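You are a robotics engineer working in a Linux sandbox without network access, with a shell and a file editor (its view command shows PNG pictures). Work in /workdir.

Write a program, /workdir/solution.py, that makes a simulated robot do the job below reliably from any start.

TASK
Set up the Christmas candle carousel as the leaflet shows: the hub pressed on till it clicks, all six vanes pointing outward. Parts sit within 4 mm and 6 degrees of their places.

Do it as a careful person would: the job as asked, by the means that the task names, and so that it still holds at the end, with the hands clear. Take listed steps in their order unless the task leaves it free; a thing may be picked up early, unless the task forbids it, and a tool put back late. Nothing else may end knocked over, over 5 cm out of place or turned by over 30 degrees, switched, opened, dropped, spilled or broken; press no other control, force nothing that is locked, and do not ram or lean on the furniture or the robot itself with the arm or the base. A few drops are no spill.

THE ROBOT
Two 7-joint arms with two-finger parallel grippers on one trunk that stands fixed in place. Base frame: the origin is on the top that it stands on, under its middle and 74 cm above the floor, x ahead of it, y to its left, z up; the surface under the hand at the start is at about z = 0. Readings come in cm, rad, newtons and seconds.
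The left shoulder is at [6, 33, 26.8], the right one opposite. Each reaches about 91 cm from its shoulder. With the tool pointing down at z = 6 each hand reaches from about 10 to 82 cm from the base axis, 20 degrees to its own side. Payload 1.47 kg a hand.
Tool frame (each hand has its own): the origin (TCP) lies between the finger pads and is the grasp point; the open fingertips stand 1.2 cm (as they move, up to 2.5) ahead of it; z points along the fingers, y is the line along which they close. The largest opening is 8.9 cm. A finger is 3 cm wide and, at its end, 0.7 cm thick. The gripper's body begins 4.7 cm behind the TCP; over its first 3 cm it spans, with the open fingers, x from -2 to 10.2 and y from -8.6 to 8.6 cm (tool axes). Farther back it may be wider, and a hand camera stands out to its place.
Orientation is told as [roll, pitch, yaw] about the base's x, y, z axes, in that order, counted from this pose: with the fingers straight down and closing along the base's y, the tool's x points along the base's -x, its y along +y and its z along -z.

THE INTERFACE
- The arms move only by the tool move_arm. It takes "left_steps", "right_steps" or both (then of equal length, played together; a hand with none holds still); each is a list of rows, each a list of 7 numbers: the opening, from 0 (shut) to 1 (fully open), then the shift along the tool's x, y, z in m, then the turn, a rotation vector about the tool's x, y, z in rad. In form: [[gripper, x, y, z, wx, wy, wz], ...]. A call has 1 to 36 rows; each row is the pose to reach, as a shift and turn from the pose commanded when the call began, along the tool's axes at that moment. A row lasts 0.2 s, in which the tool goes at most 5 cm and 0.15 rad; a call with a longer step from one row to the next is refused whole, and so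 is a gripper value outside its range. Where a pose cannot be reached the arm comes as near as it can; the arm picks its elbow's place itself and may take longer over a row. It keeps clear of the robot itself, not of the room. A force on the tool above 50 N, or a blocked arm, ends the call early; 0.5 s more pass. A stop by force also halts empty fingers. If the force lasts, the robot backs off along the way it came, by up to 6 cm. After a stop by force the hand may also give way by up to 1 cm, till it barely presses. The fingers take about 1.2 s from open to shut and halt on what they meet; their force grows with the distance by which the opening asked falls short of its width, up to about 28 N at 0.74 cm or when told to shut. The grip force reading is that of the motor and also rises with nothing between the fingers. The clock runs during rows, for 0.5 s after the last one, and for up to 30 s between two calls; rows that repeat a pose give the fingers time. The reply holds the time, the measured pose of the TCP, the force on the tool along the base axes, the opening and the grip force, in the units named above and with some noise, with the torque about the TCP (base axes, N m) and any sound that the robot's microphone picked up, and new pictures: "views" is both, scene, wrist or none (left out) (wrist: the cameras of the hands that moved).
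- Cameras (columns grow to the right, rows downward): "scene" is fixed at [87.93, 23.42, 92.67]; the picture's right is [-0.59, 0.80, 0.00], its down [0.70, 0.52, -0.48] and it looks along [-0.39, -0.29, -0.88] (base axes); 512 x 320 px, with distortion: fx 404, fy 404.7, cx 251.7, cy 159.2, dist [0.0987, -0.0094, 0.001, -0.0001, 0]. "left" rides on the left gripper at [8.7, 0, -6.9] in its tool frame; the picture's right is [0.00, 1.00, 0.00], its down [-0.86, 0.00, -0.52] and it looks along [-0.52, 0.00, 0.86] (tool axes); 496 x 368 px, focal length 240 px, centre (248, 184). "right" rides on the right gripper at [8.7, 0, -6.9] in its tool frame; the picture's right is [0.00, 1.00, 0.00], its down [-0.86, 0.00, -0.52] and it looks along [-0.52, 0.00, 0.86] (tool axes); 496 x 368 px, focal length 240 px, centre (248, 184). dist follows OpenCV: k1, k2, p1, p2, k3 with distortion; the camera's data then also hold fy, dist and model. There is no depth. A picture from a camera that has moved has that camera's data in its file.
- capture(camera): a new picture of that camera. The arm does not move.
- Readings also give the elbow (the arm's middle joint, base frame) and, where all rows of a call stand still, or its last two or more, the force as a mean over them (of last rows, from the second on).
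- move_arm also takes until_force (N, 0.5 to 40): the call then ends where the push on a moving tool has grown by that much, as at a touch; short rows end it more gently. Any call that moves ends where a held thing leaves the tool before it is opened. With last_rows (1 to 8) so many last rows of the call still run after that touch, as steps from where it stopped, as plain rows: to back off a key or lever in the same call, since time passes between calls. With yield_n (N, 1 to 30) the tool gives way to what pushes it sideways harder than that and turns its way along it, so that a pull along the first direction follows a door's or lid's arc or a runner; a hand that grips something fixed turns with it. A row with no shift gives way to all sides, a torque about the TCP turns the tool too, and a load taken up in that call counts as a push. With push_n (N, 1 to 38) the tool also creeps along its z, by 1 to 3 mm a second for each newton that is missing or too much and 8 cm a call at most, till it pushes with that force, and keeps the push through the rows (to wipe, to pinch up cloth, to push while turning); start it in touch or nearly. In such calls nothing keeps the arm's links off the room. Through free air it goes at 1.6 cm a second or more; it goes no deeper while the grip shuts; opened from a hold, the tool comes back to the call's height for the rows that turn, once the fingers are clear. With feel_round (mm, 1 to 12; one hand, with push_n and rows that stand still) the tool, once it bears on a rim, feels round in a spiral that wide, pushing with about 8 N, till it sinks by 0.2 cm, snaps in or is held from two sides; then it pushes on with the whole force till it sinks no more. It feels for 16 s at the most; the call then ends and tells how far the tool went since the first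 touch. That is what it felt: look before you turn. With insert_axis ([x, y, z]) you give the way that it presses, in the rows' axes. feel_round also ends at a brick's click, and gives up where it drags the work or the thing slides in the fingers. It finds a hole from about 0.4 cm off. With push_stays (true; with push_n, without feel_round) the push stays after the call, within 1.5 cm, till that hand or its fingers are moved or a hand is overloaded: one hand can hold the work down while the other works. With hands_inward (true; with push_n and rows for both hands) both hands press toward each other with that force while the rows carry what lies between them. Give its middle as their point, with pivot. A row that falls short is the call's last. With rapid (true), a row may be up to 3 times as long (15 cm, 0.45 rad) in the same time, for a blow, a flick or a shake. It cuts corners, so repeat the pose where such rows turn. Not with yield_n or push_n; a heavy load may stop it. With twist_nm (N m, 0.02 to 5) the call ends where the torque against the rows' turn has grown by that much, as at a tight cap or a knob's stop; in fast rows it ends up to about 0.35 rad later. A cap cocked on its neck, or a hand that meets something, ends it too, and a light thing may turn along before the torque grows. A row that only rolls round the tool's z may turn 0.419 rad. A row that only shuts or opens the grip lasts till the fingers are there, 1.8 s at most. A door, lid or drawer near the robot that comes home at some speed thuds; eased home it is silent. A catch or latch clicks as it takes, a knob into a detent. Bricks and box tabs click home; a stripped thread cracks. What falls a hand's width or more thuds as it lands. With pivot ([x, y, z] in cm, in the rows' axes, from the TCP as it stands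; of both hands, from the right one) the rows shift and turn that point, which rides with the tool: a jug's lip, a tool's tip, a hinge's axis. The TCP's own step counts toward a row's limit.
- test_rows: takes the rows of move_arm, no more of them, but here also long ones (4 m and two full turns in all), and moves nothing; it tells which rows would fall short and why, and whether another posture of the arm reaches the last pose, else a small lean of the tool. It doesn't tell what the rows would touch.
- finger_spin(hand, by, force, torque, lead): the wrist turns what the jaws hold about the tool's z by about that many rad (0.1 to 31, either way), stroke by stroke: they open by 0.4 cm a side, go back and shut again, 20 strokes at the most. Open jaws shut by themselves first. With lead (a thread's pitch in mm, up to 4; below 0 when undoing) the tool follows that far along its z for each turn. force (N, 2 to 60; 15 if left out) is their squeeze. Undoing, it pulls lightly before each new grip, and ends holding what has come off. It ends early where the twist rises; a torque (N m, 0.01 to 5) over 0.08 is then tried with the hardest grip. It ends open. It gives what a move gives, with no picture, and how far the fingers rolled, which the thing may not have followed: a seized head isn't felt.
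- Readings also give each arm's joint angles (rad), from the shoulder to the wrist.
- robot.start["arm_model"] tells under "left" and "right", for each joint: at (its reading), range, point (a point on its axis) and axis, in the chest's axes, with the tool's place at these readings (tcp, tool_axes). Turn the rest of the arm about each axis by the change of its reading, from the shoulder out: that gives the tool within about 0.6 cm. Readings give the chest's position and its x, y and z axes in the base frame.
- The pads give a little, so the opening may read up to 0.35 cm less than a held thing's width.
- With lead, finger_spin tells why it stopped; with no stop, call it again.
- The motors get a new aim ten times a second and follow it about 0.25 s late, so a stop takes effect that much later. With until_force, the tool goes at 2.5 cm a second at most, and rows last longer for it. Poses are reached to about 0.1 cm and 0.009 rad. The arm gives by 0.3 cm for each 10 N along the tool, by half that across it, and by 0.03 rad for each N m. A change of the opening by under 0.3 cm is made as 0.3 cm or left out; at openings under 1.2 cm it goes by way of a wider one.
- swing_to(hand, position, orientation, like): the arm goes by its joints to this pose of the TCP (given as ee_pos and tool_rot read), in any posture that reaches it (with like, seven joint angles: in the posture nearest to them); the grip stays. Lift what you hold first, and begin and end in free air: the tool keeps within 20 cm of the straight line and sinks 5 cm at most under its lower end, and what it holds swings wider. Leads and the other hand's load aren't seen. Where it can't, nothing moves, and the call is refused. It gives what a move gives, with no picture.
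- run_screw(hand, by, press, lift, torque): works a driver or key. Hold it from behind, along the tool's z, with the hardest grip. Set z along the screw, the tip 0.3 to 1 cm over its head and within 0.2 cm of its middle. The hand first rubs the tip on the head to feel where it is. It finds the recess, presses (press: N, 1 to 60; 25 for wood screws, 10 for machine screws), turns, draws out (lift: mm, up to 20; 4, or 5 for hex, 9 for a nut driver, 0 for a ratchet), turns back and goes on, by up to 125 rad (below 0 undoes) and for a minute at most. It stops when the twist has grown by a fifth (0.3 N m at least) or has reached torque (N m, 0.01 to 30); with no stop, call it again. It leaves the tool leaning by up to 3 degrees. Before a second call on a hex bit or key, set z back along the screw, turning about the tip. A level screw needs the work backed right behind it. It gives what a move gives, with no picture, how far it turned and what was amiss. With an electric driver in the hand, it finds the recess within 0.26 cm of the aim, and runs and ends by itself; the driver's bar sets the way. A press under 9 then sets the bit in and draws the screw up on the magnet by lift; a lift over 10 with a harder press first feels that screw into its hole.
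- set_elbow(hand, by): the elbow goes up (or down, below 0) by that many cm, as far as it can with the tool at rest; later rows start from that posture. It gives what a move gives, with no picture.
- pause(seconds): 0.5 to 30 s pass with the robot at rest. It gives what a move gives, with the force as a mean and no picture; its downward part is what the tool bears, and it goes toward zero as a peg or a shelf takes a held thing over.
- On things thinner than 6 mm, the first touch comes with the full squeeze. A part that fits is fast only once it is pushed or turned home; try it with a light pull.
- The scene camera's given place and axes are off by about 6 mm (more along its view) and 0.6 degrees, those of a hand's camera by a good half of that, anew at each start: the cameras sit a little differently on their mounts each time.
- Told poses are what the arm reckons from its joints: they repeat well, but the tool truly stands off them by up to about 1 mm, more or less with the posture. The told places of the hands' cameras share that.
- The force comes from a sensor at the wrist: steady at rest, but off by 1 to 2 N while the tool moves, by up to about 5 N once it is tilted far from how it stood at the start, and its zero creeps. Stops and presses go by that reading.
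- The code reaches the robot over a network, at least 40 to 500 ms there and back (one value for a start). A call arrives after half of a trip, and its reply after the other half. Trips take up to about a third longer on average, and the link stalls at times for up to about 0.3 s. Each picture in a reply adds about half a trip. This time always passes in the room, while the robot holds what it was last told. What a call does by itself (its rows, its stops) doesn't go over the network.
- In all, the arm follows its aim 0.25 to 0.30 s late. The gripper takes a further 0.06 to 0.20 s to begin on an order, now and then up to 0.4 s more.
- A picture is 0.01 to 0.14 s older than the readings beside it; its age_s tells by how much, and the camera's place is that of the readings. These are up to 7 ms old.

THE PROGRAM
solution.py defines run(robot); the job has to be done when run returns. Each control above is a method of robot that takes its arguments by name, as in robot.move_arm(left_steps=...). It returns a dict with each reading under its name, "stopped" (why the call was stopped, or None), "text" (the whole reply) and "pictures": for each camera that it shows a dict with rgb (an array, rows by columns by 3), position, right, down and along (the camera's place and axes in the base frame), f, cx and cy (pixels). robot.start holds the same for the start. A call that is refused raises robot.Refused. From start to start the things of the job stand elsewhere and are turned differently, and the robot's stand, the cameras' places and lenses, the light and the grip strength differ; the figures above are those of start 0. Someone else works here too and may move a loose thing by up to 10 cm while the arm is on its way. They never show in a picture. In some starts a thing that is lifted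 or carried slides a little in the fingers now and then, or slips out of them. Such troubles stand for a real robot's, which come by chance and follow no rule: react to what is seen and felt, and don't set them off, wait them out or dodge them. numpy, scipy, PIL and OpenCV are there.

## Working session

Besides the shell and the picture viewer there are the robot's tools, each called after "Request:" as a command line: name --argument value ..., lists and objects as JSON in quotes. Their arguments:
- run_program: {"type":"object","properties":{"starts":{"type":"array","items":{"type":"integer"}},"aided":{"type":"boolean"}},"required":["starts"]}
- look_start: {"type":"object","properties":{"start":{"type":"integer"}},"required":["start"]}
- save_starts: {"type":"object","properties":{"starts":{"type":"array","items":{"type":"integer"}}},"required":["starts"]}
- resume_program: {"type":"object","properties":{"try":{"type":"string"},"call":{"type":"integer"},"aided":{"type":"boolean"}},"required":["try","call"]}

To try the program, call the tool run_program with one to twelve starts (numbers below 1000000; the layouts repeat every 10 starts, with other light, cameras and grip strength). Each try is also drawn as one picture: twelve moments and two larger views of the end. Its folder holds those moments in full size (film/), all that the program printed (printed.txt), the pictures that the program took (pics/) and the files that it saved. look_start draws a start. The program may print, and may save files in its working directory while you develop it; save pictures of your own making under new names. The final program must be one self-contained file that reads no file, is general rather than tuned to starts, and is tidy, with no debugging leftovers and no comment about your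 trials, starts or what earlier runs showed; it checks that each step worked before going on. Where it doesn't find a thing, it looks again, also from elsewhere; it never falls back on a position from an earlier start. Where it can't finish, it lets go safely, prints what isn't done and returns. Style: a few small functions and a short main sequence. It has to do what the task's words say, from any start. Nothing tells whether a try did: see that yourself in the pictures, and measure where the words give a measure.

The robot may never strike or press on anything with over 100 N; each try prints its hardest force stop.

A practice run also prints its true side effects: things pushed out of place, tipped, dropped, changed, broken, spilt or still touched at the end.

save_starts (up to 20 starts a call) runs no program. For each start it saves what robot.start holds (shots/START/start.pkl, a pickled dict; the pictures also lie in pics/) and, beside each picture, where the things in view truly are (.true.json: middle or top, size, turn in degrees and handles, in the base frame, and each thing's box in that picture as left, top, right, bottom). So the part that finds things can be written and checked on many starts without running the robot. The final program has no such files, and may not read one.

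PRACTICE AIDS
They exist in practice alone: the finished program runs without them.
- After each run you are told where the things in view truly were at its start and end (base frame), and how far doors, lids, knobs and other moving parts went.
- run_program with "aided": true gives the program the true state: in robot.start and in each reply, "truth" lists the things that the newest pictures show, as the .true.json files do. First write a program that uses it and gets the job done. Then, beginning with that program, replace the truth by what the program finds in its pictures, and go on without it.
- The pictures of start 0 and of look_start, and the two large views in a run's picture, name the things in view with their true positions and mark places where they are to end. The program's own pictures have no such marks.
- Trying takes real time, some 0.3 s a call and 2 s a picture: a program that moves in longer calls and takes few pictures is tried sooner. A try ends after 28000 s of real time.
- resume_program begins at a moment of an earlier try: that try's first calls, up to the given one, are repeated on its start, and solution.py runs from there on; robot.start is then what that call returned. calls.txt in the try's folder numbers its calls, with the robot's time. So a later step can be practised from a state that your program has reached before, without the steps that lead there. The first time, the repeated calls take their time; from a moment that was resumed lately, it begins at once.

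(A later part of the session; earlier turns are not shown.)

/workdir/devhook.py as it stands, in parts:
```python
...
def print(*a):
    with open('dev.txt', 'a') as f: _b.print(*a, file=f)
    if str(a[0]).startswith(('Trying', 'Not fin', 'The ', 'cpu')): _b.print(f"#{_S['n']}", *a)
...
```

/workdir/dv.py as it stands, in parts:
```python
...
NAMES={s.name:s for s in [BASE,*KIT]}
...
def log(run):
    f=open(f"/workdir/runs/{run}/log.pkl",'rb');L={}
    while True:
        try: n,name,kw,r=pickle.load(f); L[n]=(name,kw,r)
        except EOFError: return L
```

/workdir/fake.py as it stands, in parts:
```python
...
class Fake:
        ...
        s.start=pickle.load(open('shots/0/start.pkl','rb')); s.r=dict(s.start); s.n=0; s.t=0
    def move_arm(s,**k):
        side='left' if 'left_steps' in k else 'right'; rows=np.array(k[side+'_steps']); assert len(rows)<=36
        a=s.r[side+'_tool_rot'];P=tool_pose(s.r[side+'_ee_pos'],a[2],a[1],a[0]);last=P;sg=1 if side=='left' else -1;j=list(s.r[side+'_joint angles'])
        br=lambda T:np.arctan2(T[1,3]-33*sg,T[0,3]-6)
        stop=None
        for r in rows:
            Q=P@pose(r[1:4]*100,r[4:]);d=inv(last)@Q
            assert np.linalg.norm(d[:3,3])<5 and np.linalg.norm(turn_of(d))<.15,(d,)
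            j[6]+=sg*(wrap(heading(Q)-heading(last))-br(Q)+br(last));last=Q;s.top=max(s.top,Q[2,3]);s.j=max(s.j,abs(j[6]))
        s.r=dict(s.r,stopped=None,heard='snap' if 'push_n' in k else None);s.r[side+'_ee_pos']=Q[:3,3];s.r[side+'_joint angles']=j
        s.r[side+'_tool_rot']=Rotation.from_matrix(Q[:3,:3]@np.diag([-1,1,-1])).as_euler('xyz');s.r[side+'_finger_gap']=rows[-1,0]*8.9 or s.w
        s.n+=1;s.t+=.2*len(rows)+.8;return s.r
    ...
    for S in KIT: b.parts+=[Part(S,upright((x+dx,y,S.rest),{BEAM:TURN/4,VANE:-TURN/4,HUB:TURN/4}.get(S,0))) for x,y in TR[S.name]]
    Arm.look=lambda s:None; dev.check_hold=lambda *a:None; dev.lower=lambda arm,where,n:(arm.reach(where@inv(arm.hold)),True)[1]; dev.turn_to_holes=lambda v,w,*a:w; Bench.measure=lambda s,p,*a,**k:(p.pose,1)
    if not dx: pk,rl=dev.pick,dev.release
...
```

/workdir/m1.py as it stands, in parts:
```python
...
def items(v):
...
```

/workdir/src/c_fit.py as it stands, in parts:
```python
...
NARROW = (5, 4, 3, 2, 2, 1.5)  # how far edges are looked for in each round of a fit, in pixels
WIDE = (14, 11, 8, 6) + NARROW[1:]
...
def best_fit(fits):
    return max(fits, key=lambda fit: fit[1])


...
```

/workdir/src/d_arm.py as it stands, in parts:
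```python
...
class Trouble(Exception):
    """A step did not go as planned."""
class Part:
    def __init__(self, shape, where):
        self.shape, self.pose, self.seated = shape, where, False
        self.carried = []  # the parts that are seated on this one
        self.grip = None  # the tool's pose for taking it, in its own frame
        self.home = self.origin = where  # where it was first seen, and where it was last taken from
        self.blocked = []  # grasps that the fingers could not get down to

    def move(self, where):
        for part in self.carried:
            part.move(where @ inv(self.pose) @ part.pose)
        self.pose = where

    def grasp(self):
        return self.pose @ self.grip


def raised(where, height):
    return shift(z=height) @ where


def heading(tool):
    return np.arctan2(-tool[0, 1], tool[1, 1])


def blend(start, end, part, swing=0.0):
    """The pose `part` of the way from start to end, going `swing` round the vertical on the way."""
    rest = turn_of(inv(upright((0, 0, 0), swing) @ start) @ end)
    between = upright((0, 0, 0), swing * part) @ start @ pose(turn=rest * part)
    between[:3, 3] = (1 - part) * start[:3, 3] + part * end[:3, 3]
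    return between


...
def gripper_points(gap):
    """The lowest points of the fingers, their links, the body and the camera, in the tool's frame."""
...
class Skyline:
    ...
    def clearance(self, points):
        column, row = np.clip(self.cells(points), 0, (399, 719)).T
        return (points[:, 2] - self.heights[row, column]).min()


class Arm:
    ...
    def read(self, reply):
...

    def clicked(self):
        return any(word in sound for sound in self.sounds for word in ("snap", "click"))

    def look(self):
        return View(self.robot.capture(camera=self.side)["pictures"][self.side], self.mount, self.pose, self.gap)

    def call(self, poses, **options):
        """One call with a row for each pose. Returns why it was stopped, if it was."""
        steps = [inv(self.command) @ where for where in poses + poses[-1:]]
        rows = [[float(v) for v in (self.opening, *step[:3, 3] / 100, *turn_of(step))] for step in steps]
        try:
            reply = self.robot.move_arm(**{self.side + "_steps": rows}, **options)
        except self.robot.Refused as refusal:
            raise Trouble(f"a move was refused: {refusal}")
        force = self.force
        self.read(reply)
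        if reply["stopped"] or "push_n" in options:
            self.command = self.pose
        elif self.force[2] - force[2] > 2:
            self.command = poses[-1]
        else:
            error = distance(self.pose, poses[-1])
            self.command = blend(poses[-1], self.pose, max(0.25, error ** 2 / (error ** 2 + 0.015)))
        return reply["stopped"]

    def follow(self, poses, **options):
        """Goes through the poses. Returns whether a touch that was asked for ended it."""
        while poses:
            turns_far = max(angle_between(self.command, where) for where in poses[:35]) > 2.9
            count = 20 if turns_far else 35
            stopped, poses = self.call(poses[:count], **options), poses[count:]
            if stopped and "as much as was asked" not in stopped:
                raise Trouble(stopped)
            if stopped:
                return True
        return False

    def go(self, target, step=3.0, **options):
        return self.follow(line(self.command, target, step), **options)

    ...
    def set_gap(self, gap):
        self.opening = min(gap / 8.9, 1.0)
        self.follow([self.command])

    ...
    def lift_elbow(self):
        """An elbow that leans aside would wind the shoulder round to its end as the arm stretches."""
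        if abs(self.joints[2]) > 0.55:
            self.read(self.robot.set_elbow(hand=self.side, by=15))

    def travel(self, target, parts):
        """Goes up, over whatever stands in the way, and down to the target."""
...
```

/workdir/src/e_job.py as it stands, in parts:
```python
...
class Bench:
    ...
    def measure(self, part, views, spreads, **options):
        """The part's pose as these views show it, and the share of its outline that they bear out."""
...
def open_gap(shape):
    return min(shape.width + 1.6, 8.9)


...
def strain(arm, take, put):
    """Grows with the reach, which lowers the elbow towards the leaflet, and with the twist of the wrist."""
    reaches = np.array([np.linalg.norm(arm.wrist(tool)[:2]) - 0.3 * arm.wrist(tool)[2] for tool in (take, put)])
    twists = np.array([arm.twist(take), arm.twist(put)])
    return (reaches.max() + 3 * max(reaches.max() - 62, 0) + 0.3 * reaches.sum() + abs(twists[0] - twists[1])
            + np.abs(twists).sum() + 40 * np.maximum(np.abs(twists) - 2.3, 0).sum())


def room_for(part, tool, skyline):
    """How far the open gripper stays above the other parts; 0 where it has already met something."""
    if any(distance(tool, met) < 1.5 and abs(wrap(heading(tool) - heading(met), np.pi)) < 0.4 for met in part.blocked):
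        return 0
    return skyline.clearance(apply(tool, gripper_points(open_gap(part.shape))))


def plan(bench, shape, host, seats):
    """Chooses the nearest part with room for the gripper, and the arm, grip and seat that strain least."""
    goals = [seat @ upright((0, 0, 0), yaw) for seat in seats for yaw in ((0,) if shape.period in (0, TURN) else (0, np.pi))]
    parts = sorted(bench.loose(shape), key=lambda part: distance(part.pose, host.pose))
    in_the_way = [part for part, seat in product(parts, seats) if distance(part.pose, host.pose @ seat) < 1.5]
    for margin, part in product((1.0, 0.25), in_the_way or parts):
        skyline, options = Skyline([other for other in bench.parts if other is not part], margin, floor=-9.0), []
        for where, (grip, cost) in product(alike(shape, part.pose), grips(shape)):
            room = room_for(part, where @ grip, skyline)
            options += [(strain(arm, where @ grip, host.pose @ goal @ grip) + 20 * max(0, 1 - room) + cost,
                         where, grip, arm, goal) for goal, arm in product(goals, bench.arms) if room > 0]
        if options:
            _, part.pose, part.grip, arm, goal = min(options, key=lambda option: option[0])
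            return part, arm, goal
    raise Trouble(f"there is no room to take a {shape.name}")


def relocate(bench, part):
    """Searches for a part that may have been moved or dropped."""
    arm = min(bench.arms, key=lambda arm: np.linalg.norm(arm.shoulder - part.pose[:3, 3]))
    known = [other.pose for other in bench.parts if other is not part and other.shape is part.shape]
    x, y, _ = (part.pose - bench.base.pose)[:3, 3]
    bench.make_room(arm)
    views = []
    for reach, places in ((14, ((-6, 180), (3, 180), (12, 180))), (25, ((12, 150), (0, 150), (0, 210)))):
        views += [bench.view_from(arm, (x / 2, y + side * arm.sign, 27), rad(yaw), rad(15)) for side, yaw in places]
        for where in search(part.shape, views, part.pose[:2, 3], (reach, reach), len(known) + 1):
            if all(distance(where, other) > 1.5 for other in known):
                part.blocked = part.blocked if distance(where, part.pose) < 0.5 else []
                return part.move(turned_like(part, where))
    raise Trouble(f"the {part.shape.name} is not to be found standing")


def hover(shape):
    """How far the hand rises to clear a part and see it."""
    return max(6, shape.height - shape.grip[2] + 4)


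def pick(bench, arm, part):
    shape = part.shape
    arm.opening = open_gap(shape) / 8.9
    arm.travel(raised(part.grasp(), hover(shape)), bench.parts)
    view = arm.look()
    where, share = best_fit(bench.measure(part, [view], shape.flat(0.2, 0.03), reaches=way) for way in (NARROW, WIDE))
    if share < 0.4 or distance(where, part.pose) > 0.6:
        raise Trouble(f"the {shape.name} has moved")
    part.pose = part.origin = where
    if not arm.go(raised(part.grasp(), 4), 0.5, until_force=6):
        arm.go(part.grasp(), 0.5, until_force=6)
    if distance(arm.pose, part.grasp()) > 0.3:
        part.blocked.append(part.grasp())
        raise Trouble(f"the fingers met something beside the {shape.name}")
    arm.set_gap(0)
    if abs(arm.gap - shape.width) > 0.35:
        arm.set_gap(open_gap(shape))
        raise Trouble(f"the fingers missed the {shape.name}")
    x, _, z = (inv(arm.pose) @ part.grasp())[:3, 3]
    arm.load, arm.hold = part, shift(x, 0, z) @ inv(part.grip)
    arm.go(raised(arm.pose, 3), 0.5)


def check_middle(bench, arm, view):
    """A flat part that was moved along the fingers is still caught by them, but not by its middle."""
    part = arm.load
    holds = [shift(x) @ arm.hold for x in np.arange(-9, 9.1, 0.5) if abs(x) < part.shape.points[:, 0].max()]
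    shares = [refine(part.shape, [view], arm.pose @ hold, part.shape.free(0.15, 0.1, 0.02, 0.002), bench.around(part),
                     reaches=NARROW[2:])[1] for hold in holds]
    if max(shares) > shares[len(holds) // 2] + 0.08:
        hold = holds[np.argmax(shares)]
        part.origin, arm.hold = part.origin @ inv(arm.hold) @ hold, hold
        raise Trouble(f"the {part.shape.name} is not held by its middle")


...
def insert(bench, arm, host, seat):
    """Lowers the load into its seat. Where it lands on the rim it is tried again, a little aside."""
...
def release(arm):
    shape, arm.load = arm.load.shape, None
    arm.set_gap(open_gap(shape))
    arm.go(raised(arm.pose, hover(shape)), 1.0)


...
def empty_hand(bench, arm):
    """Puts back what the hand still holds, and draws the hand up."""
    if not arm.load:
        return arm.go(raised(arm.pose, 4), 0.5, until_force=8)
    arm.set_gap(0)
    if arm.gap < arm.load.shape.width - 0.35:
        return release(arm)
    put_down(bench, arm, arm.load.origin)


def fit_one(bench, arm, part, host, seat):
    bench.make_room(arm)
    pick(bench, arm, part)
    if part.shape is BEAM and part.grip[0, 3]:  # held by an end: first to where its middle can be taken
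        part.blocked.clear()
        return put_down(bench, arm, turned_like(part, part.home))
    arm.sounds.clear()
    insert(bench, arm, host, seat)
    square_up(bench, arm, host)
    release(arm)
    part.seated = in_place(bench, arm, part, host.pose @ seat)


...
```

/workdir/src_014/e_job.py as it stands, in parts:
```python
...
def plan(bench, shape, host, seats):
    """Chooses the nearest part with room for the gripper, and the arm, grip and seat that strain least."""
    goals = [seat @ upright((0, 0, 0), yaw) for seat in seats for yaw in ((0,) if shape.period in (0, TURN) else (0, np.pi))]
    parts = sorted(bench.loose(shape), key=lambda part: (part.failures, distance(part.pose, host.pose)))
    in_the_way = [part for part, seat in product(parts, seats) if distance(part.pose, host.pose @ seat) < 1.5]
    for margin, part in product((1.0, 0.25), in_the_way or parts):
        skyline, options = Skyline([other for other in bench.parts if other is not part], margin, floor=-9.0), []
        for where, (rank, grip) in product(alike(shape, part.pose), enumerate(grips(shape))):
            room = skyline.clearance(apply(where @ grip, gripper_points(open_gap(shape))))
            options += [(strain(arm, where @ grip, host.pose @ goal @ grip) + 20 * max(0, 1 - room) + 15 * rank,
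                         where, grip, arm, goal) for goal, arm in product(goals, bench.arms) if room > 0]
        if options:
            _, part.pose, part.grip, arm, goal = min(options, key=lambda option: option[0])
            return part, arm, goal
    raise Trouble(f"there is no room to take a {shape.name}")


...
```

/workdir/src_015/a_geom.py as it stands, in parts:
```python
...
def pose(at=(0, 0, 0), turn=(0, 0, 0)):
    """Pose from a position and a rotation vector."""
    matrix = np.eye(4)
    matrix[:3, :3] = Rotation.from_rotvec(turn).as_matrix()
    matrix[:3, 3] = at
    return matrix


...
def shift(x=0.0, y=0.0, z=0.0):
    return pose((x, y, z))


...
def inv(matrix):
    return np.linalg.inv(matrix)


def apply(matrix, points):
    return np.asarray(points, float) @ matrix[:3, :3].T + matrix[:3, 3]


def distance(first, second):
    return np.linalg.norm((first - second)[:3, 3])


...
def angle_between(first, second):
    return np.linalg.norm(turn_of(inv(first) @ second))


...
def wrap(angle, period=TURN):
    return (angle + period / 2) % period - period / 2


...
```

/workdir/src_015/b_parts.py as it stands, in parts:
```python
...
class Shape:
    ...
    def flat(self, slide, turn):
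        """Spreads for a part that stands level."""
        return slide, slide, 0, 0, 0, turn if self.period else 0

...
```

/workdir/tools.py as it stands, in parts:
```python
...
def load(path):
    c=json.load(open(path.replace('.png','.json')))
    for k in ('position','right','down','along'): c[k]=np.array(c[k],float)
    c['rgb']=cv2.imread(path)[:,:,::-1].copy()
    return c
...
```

View /workdir/runs/017_start9/film.png

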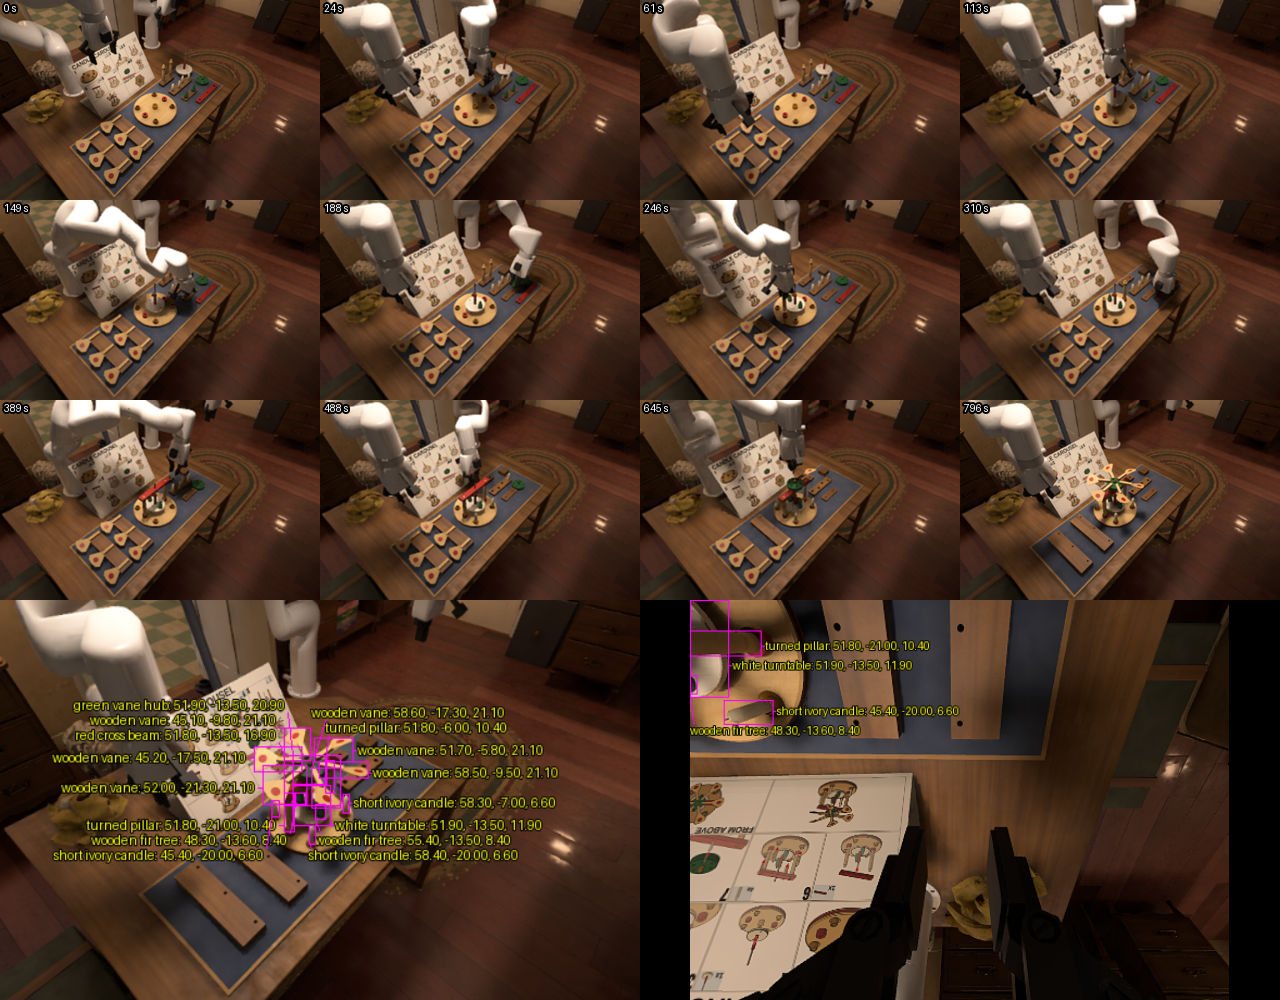

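```bash
cd /workdir && for f in runs/01[4-7]*/dev.txt; do grep -q INJECT $f && ! echo $f | grep -q -E "start(9|3)/" && continue; r=$(grep -E "relocated" $f | cut -c1-70 | tr '\n' ';'); [ -n "$r" ] && echo "$(echo $f | cut -d/ -f2): $(grep -E '^Trying' $f | cut -c14-60 | tr '\n' ';') $r"; done | cut -c1-330; sed -n '/INJECT stale candle/,/relocated/p' runs/017_start27/dev.txt | cut -c1-220; grep -A8 "PICK #245 hub" runs/016_start27/dev.txt | head -0; grep survey runs/016_start27/dev.txt | grep -o "('hub[^)]*)"
```

```text
014_start20:  stopped in row 4 (left hand): the held thing l; stopped in row 27 (right hand): the arm was bl;   relocated #136 beam [71.04 -0.66  1.  ] yaw90.2 tilt[0. 0.] TRUE-est;
014_start26:  the fingers met something beside the beam; the fingers met something beside the beam; the beam has moved; the fingers met something beside the beam; the fingers met something beside the beam; the beam has moved;   relocated #114 beam [57.47  7.92  1.  ] yaw91.0 tilt[0. 0.] TRUE-est;  relocated #122 beam [65.02 20. 
015_start20:  the tree has moved; stopped in row 5 (left hand): the held thing l;   relocated #54 tree [53.78  4.45  1.4 ] yaw90.0 tilt[0. 0.] TRUE-est ;  relocated #226 hub [52.91 22.5   1.  ] yaw150.1 tilt[0. 0.];
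015_start26:  the left arm does not reach;   relocated #189 beam [60.95  7.98  1.  ] yaw90.0 tilt[0. 0.] TRUE-est;
015_start4:  the hub has moved;   relocated #192 hub [58.71 21.21  1.  ] yaw151.5 tilt[0. 0.];
016_start36:  stopped in row 6 (left hand): the held thing l;   relocated #47 turntable [39.3  21.82  1.3 ] yaw-175.7 tilt[0. 0.] TR;
017_start9:  the hub has moved;   relocated #214 hub [58.35 17.7   1.  ] yaw155.1 tilt[0. 0.];
INJECT stale candle
PICK #178 candle right [46.51  3.99  1.  ] yaw-90.0 tilt[0. 0.]
   #180 t519 r {'until_force': 8} [46.51, 4.47, 13.2] F[-0.4, 0.6, -0.4] g2.95 el[22.52, -23.5, 49.71] j7 -0.527 
  #181 fit candle [46.47  3.87  1.  ] yaw-90.0 tilt[0. 0.] moved[ 0.12 -0.03  0.  ] [0. 0. 0.] share 0.21 TRUE-est [-1.17 -0.87  0.  ] yaw90.0 tilt0
  #181 fit candle [46.77  3.87  1.  ] yaw-90.0 tilt[0. 0.] moved[0.12 0.27 0.  ] [0. 0. 0.] share 0.42 TRUE-est [-1.47 -0.87  0.  ] yaw90.0 tilt0
   #182 t522 r {'until_force': 6} [46.82, 4.24, 11.18] F[-0.3, 0.4, -0.1] g2.95 el[23.11, -23.3, 49.11] j7 -0.518 
   #183 t523 r {'until_force': 6} [46.91, 4.35, 10.49] F[-0.4, 0.4, 0.9] g2.95 el[23.4, -23.1, 48.8] j7 -0.515 stopped in row 4 (right hand): touch
Trying again: the fingers met something beside the candle
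   #184 t526 r {'until_force': 8} [46.82, 4.27, 14.48] F[-0.7, 0.5, 0.0] g2.95 el[22.21, -23.61, 49.9] j7 -0.545 
  relocated #191 candle [45.29  2.99  1.  ] yaw-90.0 tilt[0. 0.] TRUE-est [0.01 0.01 0.  ] yaw90.0 tilt0
('hub', 52.82, 22.54)
```

```bash
cd /workdir && cp -r src src_017 && python3 - <<'EOF'
def rep(a,b):
    global s
    assert s.count(a)==1,a
    s=s.replace(a,b)
p='src/d_arm.py'; s=open(p).read()
rep("        self.blocked = []  # grasps that the fingers could not get down to\n","        self.failed = []  # grasps that did not work where it now is\n")
rep('''    def clicked(self):''','''    def holds(self, shape):
        return abs(self.gap - shape.width) < 0.35

    def clicked(self):''')
rep('''    def call(self, poses, **options):
        """One call with a row for each pose. Returns why it was stopped, if it was."""
''','''    def send(self, control, **arguments):
        """Returns whether a touch that was asked for ended the move. Any other stop is trouble."""
        try:
            reply = control(**arguments)
        except self.robot.Refused as refusal:
            raise Trouble(f"a move was refused: {refusal}")
        self.read(reply)
        if reply["stopped"]:
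            self.command = self.pose
            if "as much as was asked" not in reply["stopped"]:
                raise Trouble(reply["stopped"])
        return bool(reply["stopped"])

    def call(self, poses, **options):
        """One call with a row for each pose. Returns whether a touch ended it."""
''')
i=s.index('''        try:
            reply = self.robot.move_arm'''); j=s.index('    def go(self')
s=s[:i]+'''        force = self.force
        touched = self.send(self.robot.move_arm, **{self.side + "_steps": rows}, **options)
        if touched or "push_n" in options:
            self.command = self.pose
        elif self.force[2] - force[2] > 2:
            self.command = poses[-1]
        else:
            error = distance(self.pose, poses[-1])
            self.command = blend(poses[-1], self.pose, max(0.25, error ** 2 / (error ** 2 + 0.015)))
        return touched

    def follow(self, poses, **options):
        """Goes through the poses. Returns whether a touch that was asked for ended it."""
        while poses:
            turns_far = max(angle_between(self.command, where) for where in poses[:35]) > 2.9
            count = 20 if turns_far else 35
            if self.call(poses[:count], **options):
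                return True
            poses = poses[count:]
        return False

'''+s[j:]
rep("            self.read(self.robot.set_elbow(hand=self.side, by=15))\n","            self.send(self.robot.set_elbow, hand=self.side, by=15)\n")
open(p,'w').write(s)

p='src/e_job.py'; s=open(p).read()
i=s.index('def room_for'); j=s.index('def plan')
s=s[:i]+'''def failures(part, tool):
    """How often a grasp like this one has not worked."""
    return sum(distance(tool, other) < 1.5 and abs(wrap(heading(tool) - heading(other), np.pi)) < 0.4
               for other in part.failed)


'''+s[j:]
rep('''            room = room_for(part, where @ grip, skyline)
            options += [(strain(arm, where @ grip, host.pose @ goal @ grip) + 20 * max(0, 1 - room) + cost,
                         where, grip, arm, goal) for goal, arm in product(goals, bench.arms) if room > 0]
''','''            room = skyline.clearance(apply(where @ grip, gripper_points(open_gap(shape))))
            cost += 20 * max(0, 1 - room) + 500 * failures(part, where @ grip)
            options += [(cost + strain(arm, where @ grip, host.pose @ goal @ grip), where, grip, arm, goal)
                        for goal, arm in product(goals, bench.arms) if room > 0]
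''')
rep("part.blocked = part.blocked if distance(where, part.pose) < 0.5 else []","part.failed = part.failed if distance(where, part.pose) < 0.5 else []")
i=s.index('def pick('); j=s.index('def check_middle')
s=s[:i]+'''def close_on(bench, arm, part):
    """Looks at the part from above, goes down to it and shuts the fingers. Returns what went wrong, if anything."""
    shape, view = part.shape, arm.look()
    where, share = best_fit(bench.measure(part, [view], shape.flat(0.2, 0.03), reaches=way) for way in (NARROW, WIDE))
    if share < 0.4 or distance(where, part.pose) > 0.6:
        return f"the {shape.name} is not seen where it was"
    part.pose = part.origin = where
    if not arm.go(raised(part.grasp(), 4), 0.5, until_force=6):
        arm.go(part.grasp(), 0.5, until_force=6)
    if distance(arm.pose, part.grasp()) > 0.3:
        return f"the fingers met something beside the {shape.name}"
    arm.set_gap(0)
    if not arm.holds(shape):
        arm.set_gap(open_gap(shape))
        return f"the fingers missed the {shape.name}"
    return None


def pick(bench, arm, part):
    arm.opening = open_gap(part.shape) / 8.9
    arm.travel(raised(part.grasp(), hover(part.shape)), bench.parts)
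    fault = close_on(bench, arm, part)
    if fault:
        part.failed.append(part.grasp())
        raise Trouble(fault)
    x, _, z = (inv(arm.pose) @ part.grasp())[:3, 3]
    arm.load, arm.hold = part, shift(x, 0, z) @ inv(part.grip)
    arm.go(raised(arm.pose, 3), 0.5)


'''+s[j:]
rep('''        view = arm.look()
        where, share = bench.measure(host, [view], spreads)
''','''        if not arm.holds(shape):
            raise Trouble(f"the {shape.name} has slipped out")
        view = arm.look()
        where, share = bench.measure(host, [view], spreads)
''')
rep("    if arm.gap < arm.load.shape.width - 0.35:\n","    if not arm.holds(arm.load.shape):\n")
rep("part.blocked.clear()","part.failed.clear()")
open(p,'w').write(s)
EOF
grep -n "blocked" src/*.py; cat > t_gap.py <<'EOF'
from dv import *
import collections
G=collections.defaultdict(list)
for d in sorted(glob.glob('runs/01[4-7]*')):
    for f in glob.glob(d+'/st*.pkl'):
        st=pickle.load(open(f,'rb'))
        for a in st['arms']:
            if a[2] is not None: G[st['parts'][a[2]][0]].append((a[5],os.path.basename(d)))
for k,v in G.items():
    v.sort(); print(k,NAMES[k].width,len(v),v[:3],v[len(v)//2][0],v[-2:])
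EOF
python3 t_gap.py; grep -h ELBOW runs/017*/dev.txt | grep -c stopped; python3 - <<'EOF'
import sys; sys.path.insert(0,'/workdir')
from dv import *
L=log('017_start37'); print([ (r['stopped']) for n,(nm,kw,r) in L.items() if nm=='set_elbow'])
EOF
```

```text
hub 7.5 53 [(7.39, '016_start6'), (7.39, '017_start6'), (7.56, '015_start32')] 7.6 [(7.62, '016_start5'), (7.62, '017_start41')]
turntable 0.6 50 [(0.59, '014_start15'), (0.59, '014_start19'), (0.59, '014_start23')] 0.6 [(0.61, '017_start41'), (0.61, '017_start9')]
tree 2.4 116 [(2.35, '014_start20'), (2.35, '015_start20'), (2.35, '015_start20')] 2.4 [(2.41, '017_start6'), (2.41, '017_start6')]
vane 1.2 278 [(1.19, '014_start17'), (1.19, '014_start17'), (1.19, '014_start17')] 1.2 [(1.22, '017_start9'), (1.22, '017_start9')]
candle 1.4 181 [(1.35, '015_start4'), (1.36, '014_start16'), (1.36, '014_start21')] 1.4 [(1.41, '017_start9'), (1.41, '017_start9')]
beam 2.8 55 [(2.79, '014_start17'), (2.79, '014_start21'), (2.79, '014_start22')] 2.81 [(2.82, '016_start5'), (2.82, '017_start41')]
pillar 1.8 97 [(1.75, '014_start20'), (1.75, '014_start20'), (1.75, '015_start20')] 1.76 [(1.8, '017_start37'), (1.81, '015_start33')]
0
[None, None, None, None, None]
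```

```bash
cd /workdir && python3 - <<'EOF'
p='src/e_job.py'; s=open(p).read()
a="    if not arm.holds(arm.load.shape):\n        return release(arm)\n"
assert s.count(a)==1
s=s.replace(a,"    if arm.gap < 0.3:\n        return release(arm)\n")
s=s.replace('has slipped out")','has slipped")')
open(p,'w').write(s)
EOF
./build.sh; python3 -m pyflakes solution.py 2>&1 | head; python3 - <<'EOF'
import ast,re
src=open('/workdir/solution.py').read(); t=ast.parse(src)
names=[n.name for n in ast.walk(t) if isinstance(n,(ast.FunctionDef,ast.ClassDef))]+[x.id for n in t.body if isinstance(n,ast.Assign) for x in n.targets if isinstance(x,ast.Name)]
print('unused:',[n for n in set(names) if len(re.findall(r'\b'+n+r'\b',src))<2])
print('longest:',sorted(((n.end_lineno-n.lineno+1,n.name) for n in ast.walk(t) if isinstance(n,ast.FunctionDef)),reverse=True)[:8])
print('wide:',[(i+1,len(l)) for i,l in enumerate(src.split('\n')) if len(l)>120])
EOF
sed -i 's/^    def move_arm(s,\*\*k):/    def set_elbow(s,**k): return dict(s.r,stopped=None)\n    def move_arm(s,**k):/' fake.py; sed -i 's/dev.check_hold=lambda \*a:None;/dev.check_hold=dev.check_middle=lambda *a:None;/' fake.py; python3 fake.py | tail -40
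```

```text
1092 solution.py
python3.13: No module named pyflakes
unused: []
longest: [(30, 'adjust'), (23, 'travel'), (20, 'aim'), (19, 'search'), (17, 'find_base'), (17, 'calibrate'), (16, 'plan'), (16, 'outline')]
wide: [(191, 122), (242, 121), (389, 128), (425, 124), (806, 125), (1064, 121), (1090, 130)]
turntable left [39.3 21.7 19.3] yaw 180 str 39 tw 0.3 -> [ 46.8 -13.5  18.1] yaw 180 str 64 tw 0.9 top 30 j 0.9
tree right [53.8  4.   8.3] yaw 90 str 55 tw -2.1 -> [ 50.9 -13.5   9.3] yaw 180 str 58 tw -0.3 top 24 j 2.7
tree left [53.8 12.   8.3] yaw -90 str 49 tw 1.8 -> [ 42.7 -13.5   9.3] yaw 0 str 54 tw -2.1 top 25 j 2.2
pillar right [36.8  4.5 16.7] yaw 120 str 51 tw -1.9 -> [ 46.8 -21.   15.5] yaw 90 str 45 tw -1.9 top 34 j 2.4
pillar right [36.8 11.  16.7] yaw -90 str 56 tw 0.6 -> [46.8 -6.  15.5] yaw -90 str 51 tw 1.0 top 22 j 0.5
beam left [60.8 15.5  6.8] yaw 90 str 58 tw -1.3 -> [ 46.8 -13.5  19.1] yaw 90 str 64 tw -0.7 top 26 j 1.2
candle right [45.3  3.4 10.2] yaw -90 str 58 tw 0.8 -> [ 53.7 -20.    9.2] yaw 180 str 55 tw -0.2 top 25 j 0.7
candle right [46.7  7.2 10.2] yaw 120 str 57 tw -1.7 -> [53.7 -7.   9.2] yaw -180 str 59 tw -0.5 top 22 j 2.3
candle left [45.  11.8 10.2] yaw 30 str 43 tw -2.0 -> [39.9 -7.   9.2] yaw 0 str 50 tw -2.2 top 20 j 2.2
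candle left [46.2 16.3 10.2] yaw 30 str 41 tw -2.1 -> [ 39.9 -20.    9.2] yaw 0 str 61 tw -2.1 top 25 j 2.2
hub left [52.8 22.5  6.6] yaw 150 str 48 tw -0.3 -> [ 46.8 -13.5  21.7] yaw 90 str 65 tw -0.7 top 26 j 0.8
The hub has clicked.
vane right [ 48.3 -31.6   9.4] yaw 90 str 43 tw -1.6 -> [46.8 -9.4 23.9] yaw -90 str 52 tw 1.0 top 28 j 2.1
vane right [ 38.3 -31.6   9.4] yaw -90 str 33 tw 1.5 -> [ 43.2 -11.5  23.9] yaw 150 str 48 tw -1.0 top 28 j 1.5
vane right [ 58.3 -31.6   9.4] yaw 90 str 53 tw -1.6 -> [ 50.4 -11.4  23.9] yaw -150 str 54 tw 0.1 top 28 j 2.0
vane right [ 48.3 -44.6   9.4] yaw -90 str 44 tw 1.8 -> [ 43.2 -15.6  23.8] yaw -150 str 47 tw 0.1 top 28 j 1.4
vane right [ 38.3 -44.6   9.4] yaw -90 str 35 tw 1.9 -> [ 46.8 -17.6  23.9] yaw -90 str 49 tw 1.2 top 28 j 1.5
vane right [ 58.3 -44.6   9.4] yaw -90 str 54 tw 1.8 -> [ 50.4 -15.6  23.9] yaw -30 str 52 tw 2.2 top 29 j 1.8
198 520.5999999999999
turntable left [44.3 21.7 19.3] yaw 180 str 43 tw 0.3 -> [ 51.8 -13.5  18.1] yaw 180 str 67 tw 0.8 top 30 j 0.8
tree right [58.8  4.   8.2] yaw 90 str 60 tw -2.1 -> [ 55.9 -13.5   9.3] yaw 180 str 62 tw -0.3 top 24 j 2.6
tree left [58.8 12.   8.2] yaw -90 str 54 tw 1.8 -> [ 47.7 -13.5   9.3] yaw 0 str 57 tw -2.2 top 25 j 2.3
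pillar right [41.8  4.5 16.7] yaw 120 str 54 tw -1.9 -> [ 51.8 -21.   15.5] yaw 90 str 49 tw -1.8 top 34 j 2.3
pillar right [41.8 11.  16.7] yaw -120 str 59 tw 0.2 -> [51.8 -6.  15.5] yaw -90 str 55 tw 1.0 top 22 j 0.6
beam left [65.8 15.5  6.8] yaw 90 str 62 tw -1.3 -> [ 51.8 -13.5  19.1] yaw 90 str 67 tw -0.8 top 26 j 1.3
candle right [50.3  3.4 10.2] yaw -90 str 61 tw 0.8 -> [ 58.7 -20.    9.2] yaw 180 str 60 tw -0.2 top 25 j 0.7
candle right [51.8  7.3 10.2] yaw 150 str 63 tw -1.2 -> [58.7 -7.   9.2] yaw 180 str 64 tw -0.4 top 21 j 1.7
candle left [50.  11.8 10.2] yaw 30 str 47 tw -2.1 -> [44.9 -7.   9.2] yaw 0 str 53 tw -2.3 top 20 j 2.3
candle left [51.2 16.3 10.2] yaw 30 str 46 tw -2.2 -> [ 44.9 -20.    9.2] yaw 0 str 63 tw -2.1 top 25 j 2.2
hub left [57.8 22.5  6.6] yaw 150 str 53 tw -0.3 -> [ 51.8 -13.5  21.7] yaw 90 str 68 tw -0.8 top 26 j 0.8
The hub has clicked.
vane right [ 53.3 -31.6   9.4] yaw 90 str 48 tw -1.6 -> [51.8 -9.4 23.8] yaw -90 str 56 tw 1.1 top 28 j 2.1
vane right [ 43.3 -31.6   9.4] yaw -90 str 38 tw 1.5 -> [ 48.2 -11.4  23.8] yaw 150 str 52 tw -1.0 top 28 j 1.4
vane right [ 63.3 -31.6   9.4] yaw 90 str 58 tw -1.6 -> [ 55.4 -11.4  23.8] yaw -150 str 58 tw 0.1 top 28 j 2.0
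vane right [ 53.3 -44.6   9.4] yaw -90 str 49 tw 1.8 -> [ 48.2 -15.5  23.8] yaw -150 str 51 tw 0.1 top 28 j 1.4
vane right [ 43.3 -44.6   9.4] yaw -90 str 40 tw 1.9 -> [ 51.8 -17.6  23.8] yaw -90 str 53 tw 1.2 top 28 j 1.4
vane right [ 63.3 -44.6   9.4] yaw -90 str 59 tw 1.8 -> [ 55.4 -15.5  23.8] yaw -30 str 57 tw 2.3 top 29 j 1.8
197 518.5999999999998
```

```bash
cd /workdir && sed -n '/^class Arm/,/def wrist/p' src/d_arm.py; sed -n '/^# -* one part/,/^def press_home/p' src/e_job.py
```

```text
class Arm:
    def __init__(self, robot, side):
        self.robot, self.side, self.sign = robot, side, 1 if side == "left" else -1
        self.shoulder = np.add(robot.start["chest position"], robot.start["arm_model"][side]["point"][0])
        self.mount, self.opening = np.zeros(6), 1.0
        self.load, self.hold = None, None  # the part in the fingers and its pose in the tool's frame
        self.sounds = []
        self.read(robot.start)
        self.command = self.pose  # rows count from the commanded pose, which the readings scatter about

    def read(self, reply):
        roll, pitch, yaw = reply[self.side + "_tool_rot"]
        self.pose = tool_pose(reply[self.side + "_ee_pos"], yaw, pitch, roll)
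        self.gap, self.force = reply[self.side + "_finger_gap"], np.array(reply[self.side + "_contact_force"])
        self.joints = reply[self.side + "_joint angles"]
        self.sounds += [str(reply["heard"])] if reply.get("heard") else []
        if self.load:
            self.load.move(self.pose @ self.hold)

    def holds(self, shape):
        return abs(self.gap - shape.width) < 0.35

    def clicked(self):
        return any(word in sound for sound in self.sounds for word in ("snap", "click"))

    def look(self):
        return View(self.robot.capture(camera=self.side)["pictures"][self.side], self.mount, self.pose, self.gap)

    def send(self, control, **arguments):
        """Returns whether a touch that was asked for ended the move. Any other stop is trouble."""
        try:
            reply = control(**arguments)
        except self.robot.Refused as refusal:
            raise Trouble(f"a move was refused: {refusal}")
        self.read(reply)
        if reply["stopped"]:
            self.command = self.pose
            if "as much as was asked" not in reply["stopped"]:
                raise Trouble(reply["stopped"])
        return bool(reply["stopped"])

    def call(self, poses, **options):
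        """One call with a row for each pose. Returns whether a touch ended it."""
        steps = [inv(self.command) @ where for where in poses + poses[-1:]]
        rows = [[float(v) for v in (self.opening, *step[:3, 3] / 100, *turn_of(step))] for step in steps]
        force = self.force
        touched = self.send(self.robot.move_arm, **{self.side + "_steps": rows}, **options)
        if touched or "push_n" in options:
            self.command = self.pose
        elif self.force[2] - force[2] > 2:
            self.command = poses[-1]
        else:
            error = distance(self.pose, poses[-1])
            self.command = blend(poses[-1], self.pose, max(0.25, error ** 2 / (error ** 2 + 0.015)))
        return touched

    def follow(self, poses, **options):
        """Goes through the poses. Returns whether a touch that was asked for ended it."""
        while poses:
            turns_far = max(angle_between(self.command, where) for where in poses[:35]) > 2.9
            count = 20 if turns_far else 35
            if self.call(poses[:count], **options):
                return True
            poses = poses[count:]
        return False

    def go(self, target, step=3.0, **options):
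        return self.follow(line(self.command, target, step), **options)

    def reach(self, target, step=1.5):
        """Goes straight to a pose in free air and makes sure of being there."""
        for _ in range(3):
            self.go(target, step)
            if distance(self.pose, target) < 0.15:
                return
        if distance(self.pose, target) > 0.3:
            raise Trouble(f"the {self.side} arm does not reach")

    def set_gap(self, gap):
        self.opening = min(gap / 8.9, 1.0)
        self.follow([self.command])

    def wrist(self, tool):
# ---------------------------------------------------------------- one part

def alike(shape, where):
    """The poses in which a part is the same as in this one."""
    return [where @ upright((0, 0, 0), yaw) for yaw in np.arange(0, TURN - 0.01, shape.period or TURN / 12)]


def turned_like(part, where):
    return min(alike(part.shape, where), key=lambda same: angle_between(same, part.pose))


def open_gap(shape):
    return min(shape.width + 1.6, 8.9)


def grips(shape):
    """The ways to hold a shape, each with a cost. The beam's ends serve when its middle is hemmed in."""
    usual = tool_pose(shape.grip, 0, shape.lean)
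    others = {VANE: [(tool_pose(shape.grip, np.pi), 15)], BEAM: [(shift(x) @ usual, 200) for x in (-8.2, 8.2)]}
    return [(usual, 0)] + others.get(shape, [])


def strain(arm, take, put):
    """Grows with the reach, which lowers the elbow towards the leaflet, and with the twist of the wrist."""
    reaches = np.array([np.linalg.norm(arm.wrist(tool)[:2]) - 0.3 * arm.wrist(tool)[2] for tool in (take, put)])
    twists = np.array([arm.twist(take), arm.twist(put)])
    return (reaches.max() + 3 * max(reaches.max() - 62, 0) + 0.3 * reaches.sum() + abs(twists[0] - twists[1])
            + np.abs(twists).sum() + 40 * np.maximum(np.abs(twists) - 2.3, 0).sum())


def failures(part, tool):
    """How often a grasp like this one has not worked."""
    return sum(distance(tool, other) < 1.5 and abs(wrap(heading(tool) - heading(other), np.pi)) < 0.4
               for other in part.failed)


def plan(bench, shape, host, seats):
    """Chooses the nearest part with room for the gripper, and the arm, grip and seat that strain least."""
    goals = [seat @ upright((0, 0, 0), yaw) for seat in seats for yaw in ((0,) if shape.period in (0, TURN) else (0, np.pi))]
    parts = sorted(bench.loose(shape), key=lambda part: distance(part.pose, host.pose))
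    in_the_way = [part for part, seat in product(parts, seats) if distance(part.pose, host.pose @ seat) < 1.5]
    for margin, part in product((1.0, 0.25), in_the_way or parts):
        skyline, options = Skyline([other for other in bench.parts if other is not part], margin, floor=-9.0), []
        for where, (grip, cost) in product(alike(shape, part.pose), grips(shape)):
            room = skyline.clearance(apply(where @ grip, gripper_points(open_gap(shape))))
            cost += 20 * max(0, 1 - room) + 500 * failures(part, where @ grip)
            options += [(cost + strain(arm, where @ grip, host.pose @ goal @ grip), where, grip, arm, goal)
                        for goal, arm in product(goals, bench.arms) if room > 0]
        if options:
            _, part.pose, part.grip, arm, goal = min(options, key=lambda option: option[0])
            return part, arm, goal
    raise Trouble(f"there is no room to take a {shape.name}")


def relocate(bench, part):
    """Searches for a part that may have been moved or dropped."""
    arm = min(bench.arms, key=lambda arm: np.linalg.norm(arm.shoulder - part.pose[:3, 3]))
    known = [other.pose for other in bench.parts if other is not part and other.shape is part.shape]
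    x, y, _ = (part.pose - bench.base.pose)[:3, 3]
    bench.make_room(arm)
    views = []
    for reach, places in ((14, ((-6, 180), (3, 180), (12, 180))), (25, ((12, 150), (0, 150), (0, 210)))):
        views += [bench.view_from(arm, (x / 2, y + side * arm.sign, 27), rad(yaw), rad(15)) for side, yaw in places]
        for where in search(part.shape, views, part.pose[:2, 3], (reach, reach), len(known) + 1):
            if all(distance(where, other) > 1.5 for other in known):
                part.failed = part.failed if distance(where, part.pose) < 0.5 else []
                return part.move(turned_like(part, where))
    raise Trouble(f"the {part.shape.name} is not to be found standing")


def hover(shape):
    """How far the hand rises to clear a part and see it."""
    return max(6, shape.height - shape.grip[2] + 4)


def close_on(bench, arm, part):
    """Looks at the part from above, goes down to it and shuts the fingers. Returns what went wrong, if anything."""
    shape, view = part.shape, arm.look()
    where, share = best_fit(bench.measure(part, [view], shape.flat(0.2, 0.03), reaches=way) for way in (NARROW, WIDE))
    if share < 0.4 or distance(where, part.pose) > 0.6:
        return f"the {shape.name} is not seen where it was"
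    part.pose = part.origin = where
    if not arm.go(raised(part.grasp(), 4), 0.5, until_force=6):
        arm.go(part.grasp(), 0.5, until_force=6)
    if distance(arm.pose, part.grasp()) > 0.3:
        return f"the fingers met something beside the {shape.name}"
    arm.set_gap(0)
    if not arm.holds(shape):
        arm.set_gap(open_gap(shape))
        return f"the fingers missed the {shape.name}"
    return None


def pick(bench, arm, part):
    arm.opening = open_gap(part.shape) / 8.9
    arm.travel(raised(part.grasp(), hover(part.shape)), bench.parts)
    fault = close_on(bench, arm, part)
    if fault:
        part.failed.append(part.grasp())
        raise Trouble(fault)
    x, _, z = (inv(arm.pose) @ part.grasp())[:3, 3]
    arm.load, arm.hold = part, shift(x, 0, z) @ inv(part.grip)
    arm.go(raised(arm.pose, 3), 0.5)


def check_middle(bench, arm, view):
    """A flat part that was moved along the fingers is still caught by them, but not by its middle."""
    part = arm.load
    holds = [shift(x) @ arm.hold for x in np.arange(-9, 9.1, 0.5) if abs(x) < part.shape.points[:, 0].max()]
    shares = [refine(part.shape, [view], arm.pose @ hold, part.shape.free(0.15, 0.1, 0.02, 0.002), bench.around(part),
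                     reaches=NARROW[2:])[1] for hold in holds]
    if max(shares) > shares[len(holds) // 2] + 0.08:
        hold = holds[np.argmax(shares)]
        part.origin, arm.hold = part.origin @ inv(arm.hold) @ hold, hold
        raise Trouble(f"the {part.shape.name} is not held by its middle")


def check_hold(bench, arm, view):
    """Measures how the part sits in the fingers, where it may have slid down or swung between the pads."""
    part, pads = arm.load, arm.pose @ shift(z=1.2)
    spin = 0.03 if part.shape in (TURNTABLE, HUB) else 0.002
    droop = 0.04 if part.shape is VANE else 0.004
    where, share = bench.measure(part, [view], (0.05, 0.12, 0.05, 0.02, droop, spin), about=pads)
    guesses = [raised(pads @ pose(turn=(0, swing, 0)) @ inv(pads) @ where, -slide)
               for slide, swing in product((0, 0.7), rad([0, -3.5, 3.5, -9, 9, -16, 16]))]
    slid, better = best_fit(refine(part.shape, [view], guess, (0.06, 0.12, 0.5, 0.02, 0.08, spin), bench.around(part),
                                   about=pads, reaches=WIDE[2:]) for guess in guesses)
    if better > share + 0.1 and (distance(slid, where) > 0.25 or angle_between(slid, where) > rad(2)):
        where, share = slid, better
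    if share < 0.25:
        raise Trouble(f"the {part.shape.name} is not held as it should be")
    part.pose, arm.hold = where, inv(arm.pose) @ where


def aim(bench, arm, host, seat):
    """Brings the part near its seat and measures both in one picture."""
    shape = arm.load.shape
    aside = {BEAM: shift(y=5 * arm.sign), HUB: shift(x=6)}.get(shape, shift())
    if shape is VANE and arm.load.grip[0, 0] > 0:
        aside = shift(-2.6, 6.5)
    spreads = (0.1, 0.1, 0, 0, 0, 0.005) if host is bench.base else host.shape.free(0.1, 0.03, 0.01, 0.05)
    for _ in range(2):
        arm.travel(raised(host.pose @ seat @ aside @ inv(arm.hold), shape.depth + 3), bench.parts)
        if not arm.holds(shape):
            raise Trouble(f"the {shape.name} has slipped")
        view = arm.look()
        where, share = bench.measure(host, [view], spreads)
        if share > 0.4:
            host.move(where)
            if shape in FLAT:
                check_middle(bench, arm, view)
            return check_hold(bench, arm, view)
        relocate(bench, bench.base)
    raise Trouble(f"the {host.shape.name} is not to be seen")


NUDGES = [(0, 0), (0, 0), (1, 0), (-1, 0), (0, 1), (0, -1), (2, 0), (-2, 0), (0, 2), (0, -2)]


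def lower(arm, where, nudge):
    """Lowers the load to a pose, by touch. Returns whether it came to rest there; if not, it is lifted again."""
    tool, depth = where @ inv(arm.hold), arm.load.shape.depth
    tool[:3, 3] += apply(upright((0, 0, 0), heading(tool)), (0.1 * nudge[0], 0.08 * nudge[1], 0))
    arm.reach(raised(tool, depth + 0.5))
    if arm.go(raised(tool, -0.8), 0.1, until_force=6) and arm.pose[2, 3] - tool[2, 3] < 0.35:
        return True
    arm.go(raised(tool, depth + 1))
    return False


def insert(bench, arm, host, seat):
    """Lowers the load into its seat. Where it lands on the rim it is tried again, a little aside."""
    for nudge in NUDGES:
        aim(bench, arm, host, seat)
        if lower(arm, host.pose @ seat, nudge):
            return
    raise Trouble(f"the {arm.load.shape.name} does not go in")


def square_up(bench, arm, host):
    """The rotor turns at a touch. This turns it back to the leaflet's heading, by the part just put in."""
    off = wrap(yaw_of(host.pose) - yaw_of(bench.base.pose) - TURN / 4 * (host.shape is HUB), host.shape.period)
    if host.shape.holes and abs(off) > rad(1.5):
        back = upright(host.pose[:3, 3], -off) @ shift(*-host.pose[:3, 3])
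        arm.follow([blend(arm.command, back @ arm.command, k / 6) for k in range(1, 7)], until_force=6)
        host.move(back @ host.pose)


def release(arm):
    shape, arm.load = arm.load.shape, None
    arm.set_gap(open_gap(shape))
    arm.go(raised(arm.pose, hover(shape)), 1.0)


def in_place(bench, arm, part, goal):
    """Whether a part that has been let go sits at the goal. In doubt it is looked at again from aside."""
    above = arm.pose
    for aside in (None, (0, 4 * arm.sign), (-4, 0)):
        if aside:
            arm.travel(shift(*aside) @ above, bench.parts)
        where, share = bench.measure(part, [arm.look()], part.shape.free(0.1, 0.1, 0.015, 0.04))
        if share > 0.4:
            part.pose = where
            turned = angle_between(where, goal) if part.shape.period else lean_of(where)
            if distance(where, goal) < 0.35 and turned < rad(5.5):
                return True
    return False


def put_down(bench, arm, where):
    """Stands the load in its rack, or lays it on the mat."""
    shape, tool = arm.load.shape, where @ inv(arm.hold)
    arm.travel(raised(tool, shape.depth + 3), bench.parts)
    if shape in FLAT or not any(lower(arm, where, nudge) for nudge in NUDGES[1:]):
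        arm.go(raised(tool, -0.8), 0.1, until_force=4)
    release(arm)


def empty_hand(bench, arm):
    """Puts back what the hand still holds, and draws the hand up."""
    if not arm.load:
        return arm.go(raised(arm.pose, 4), 0.5, until_force=8)
    arm.set_gap(0)
    if arm.gap < 0.3:
        return release(arm)
    put_down(bench, arm, arm.load.origin)


def fit_one(bench, arm, part, host, seat):
    bench.make_room(arm)
    pick(bench, arm, part)
    if part.shape is BEAM and part.grip[0, 3]:  # held by an end: first to where its middle can be taken
        part.failed.clear()
        return put_down(bench, arm, turned_like(part, part.home))
    arm.sounds.clear()
    insert(bench, arm, host, seat)
    square_up(bench, arm, host)
    release(arm)
    part.seated = in_place(bench, arm, part, host.pose @ seat)


def install(bench, shape, host, seats):
    """Fills the seats, which are told in the host's frame, with parts of this shape. Returns the last."""
    for _ in range(len(seats) + 7):
        part, arm, seat = plan(bench, shape, host, seats)
        try:
            fit_one(bench, arm, part, host, seat)
        except Trouble as trouble:
            print("Trying again:", trouble)
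            empty_hand(bench, arm)
            relocate(bench, part)
        if part.seated:
            host.carried.append(part)
            seats = [other for other in seats if distance(other, seat) > 1]
        if not seats:
            return part
    raise Trouble(f"a {shape.name} could not be fitted")


def press_home(bench, hub):
```

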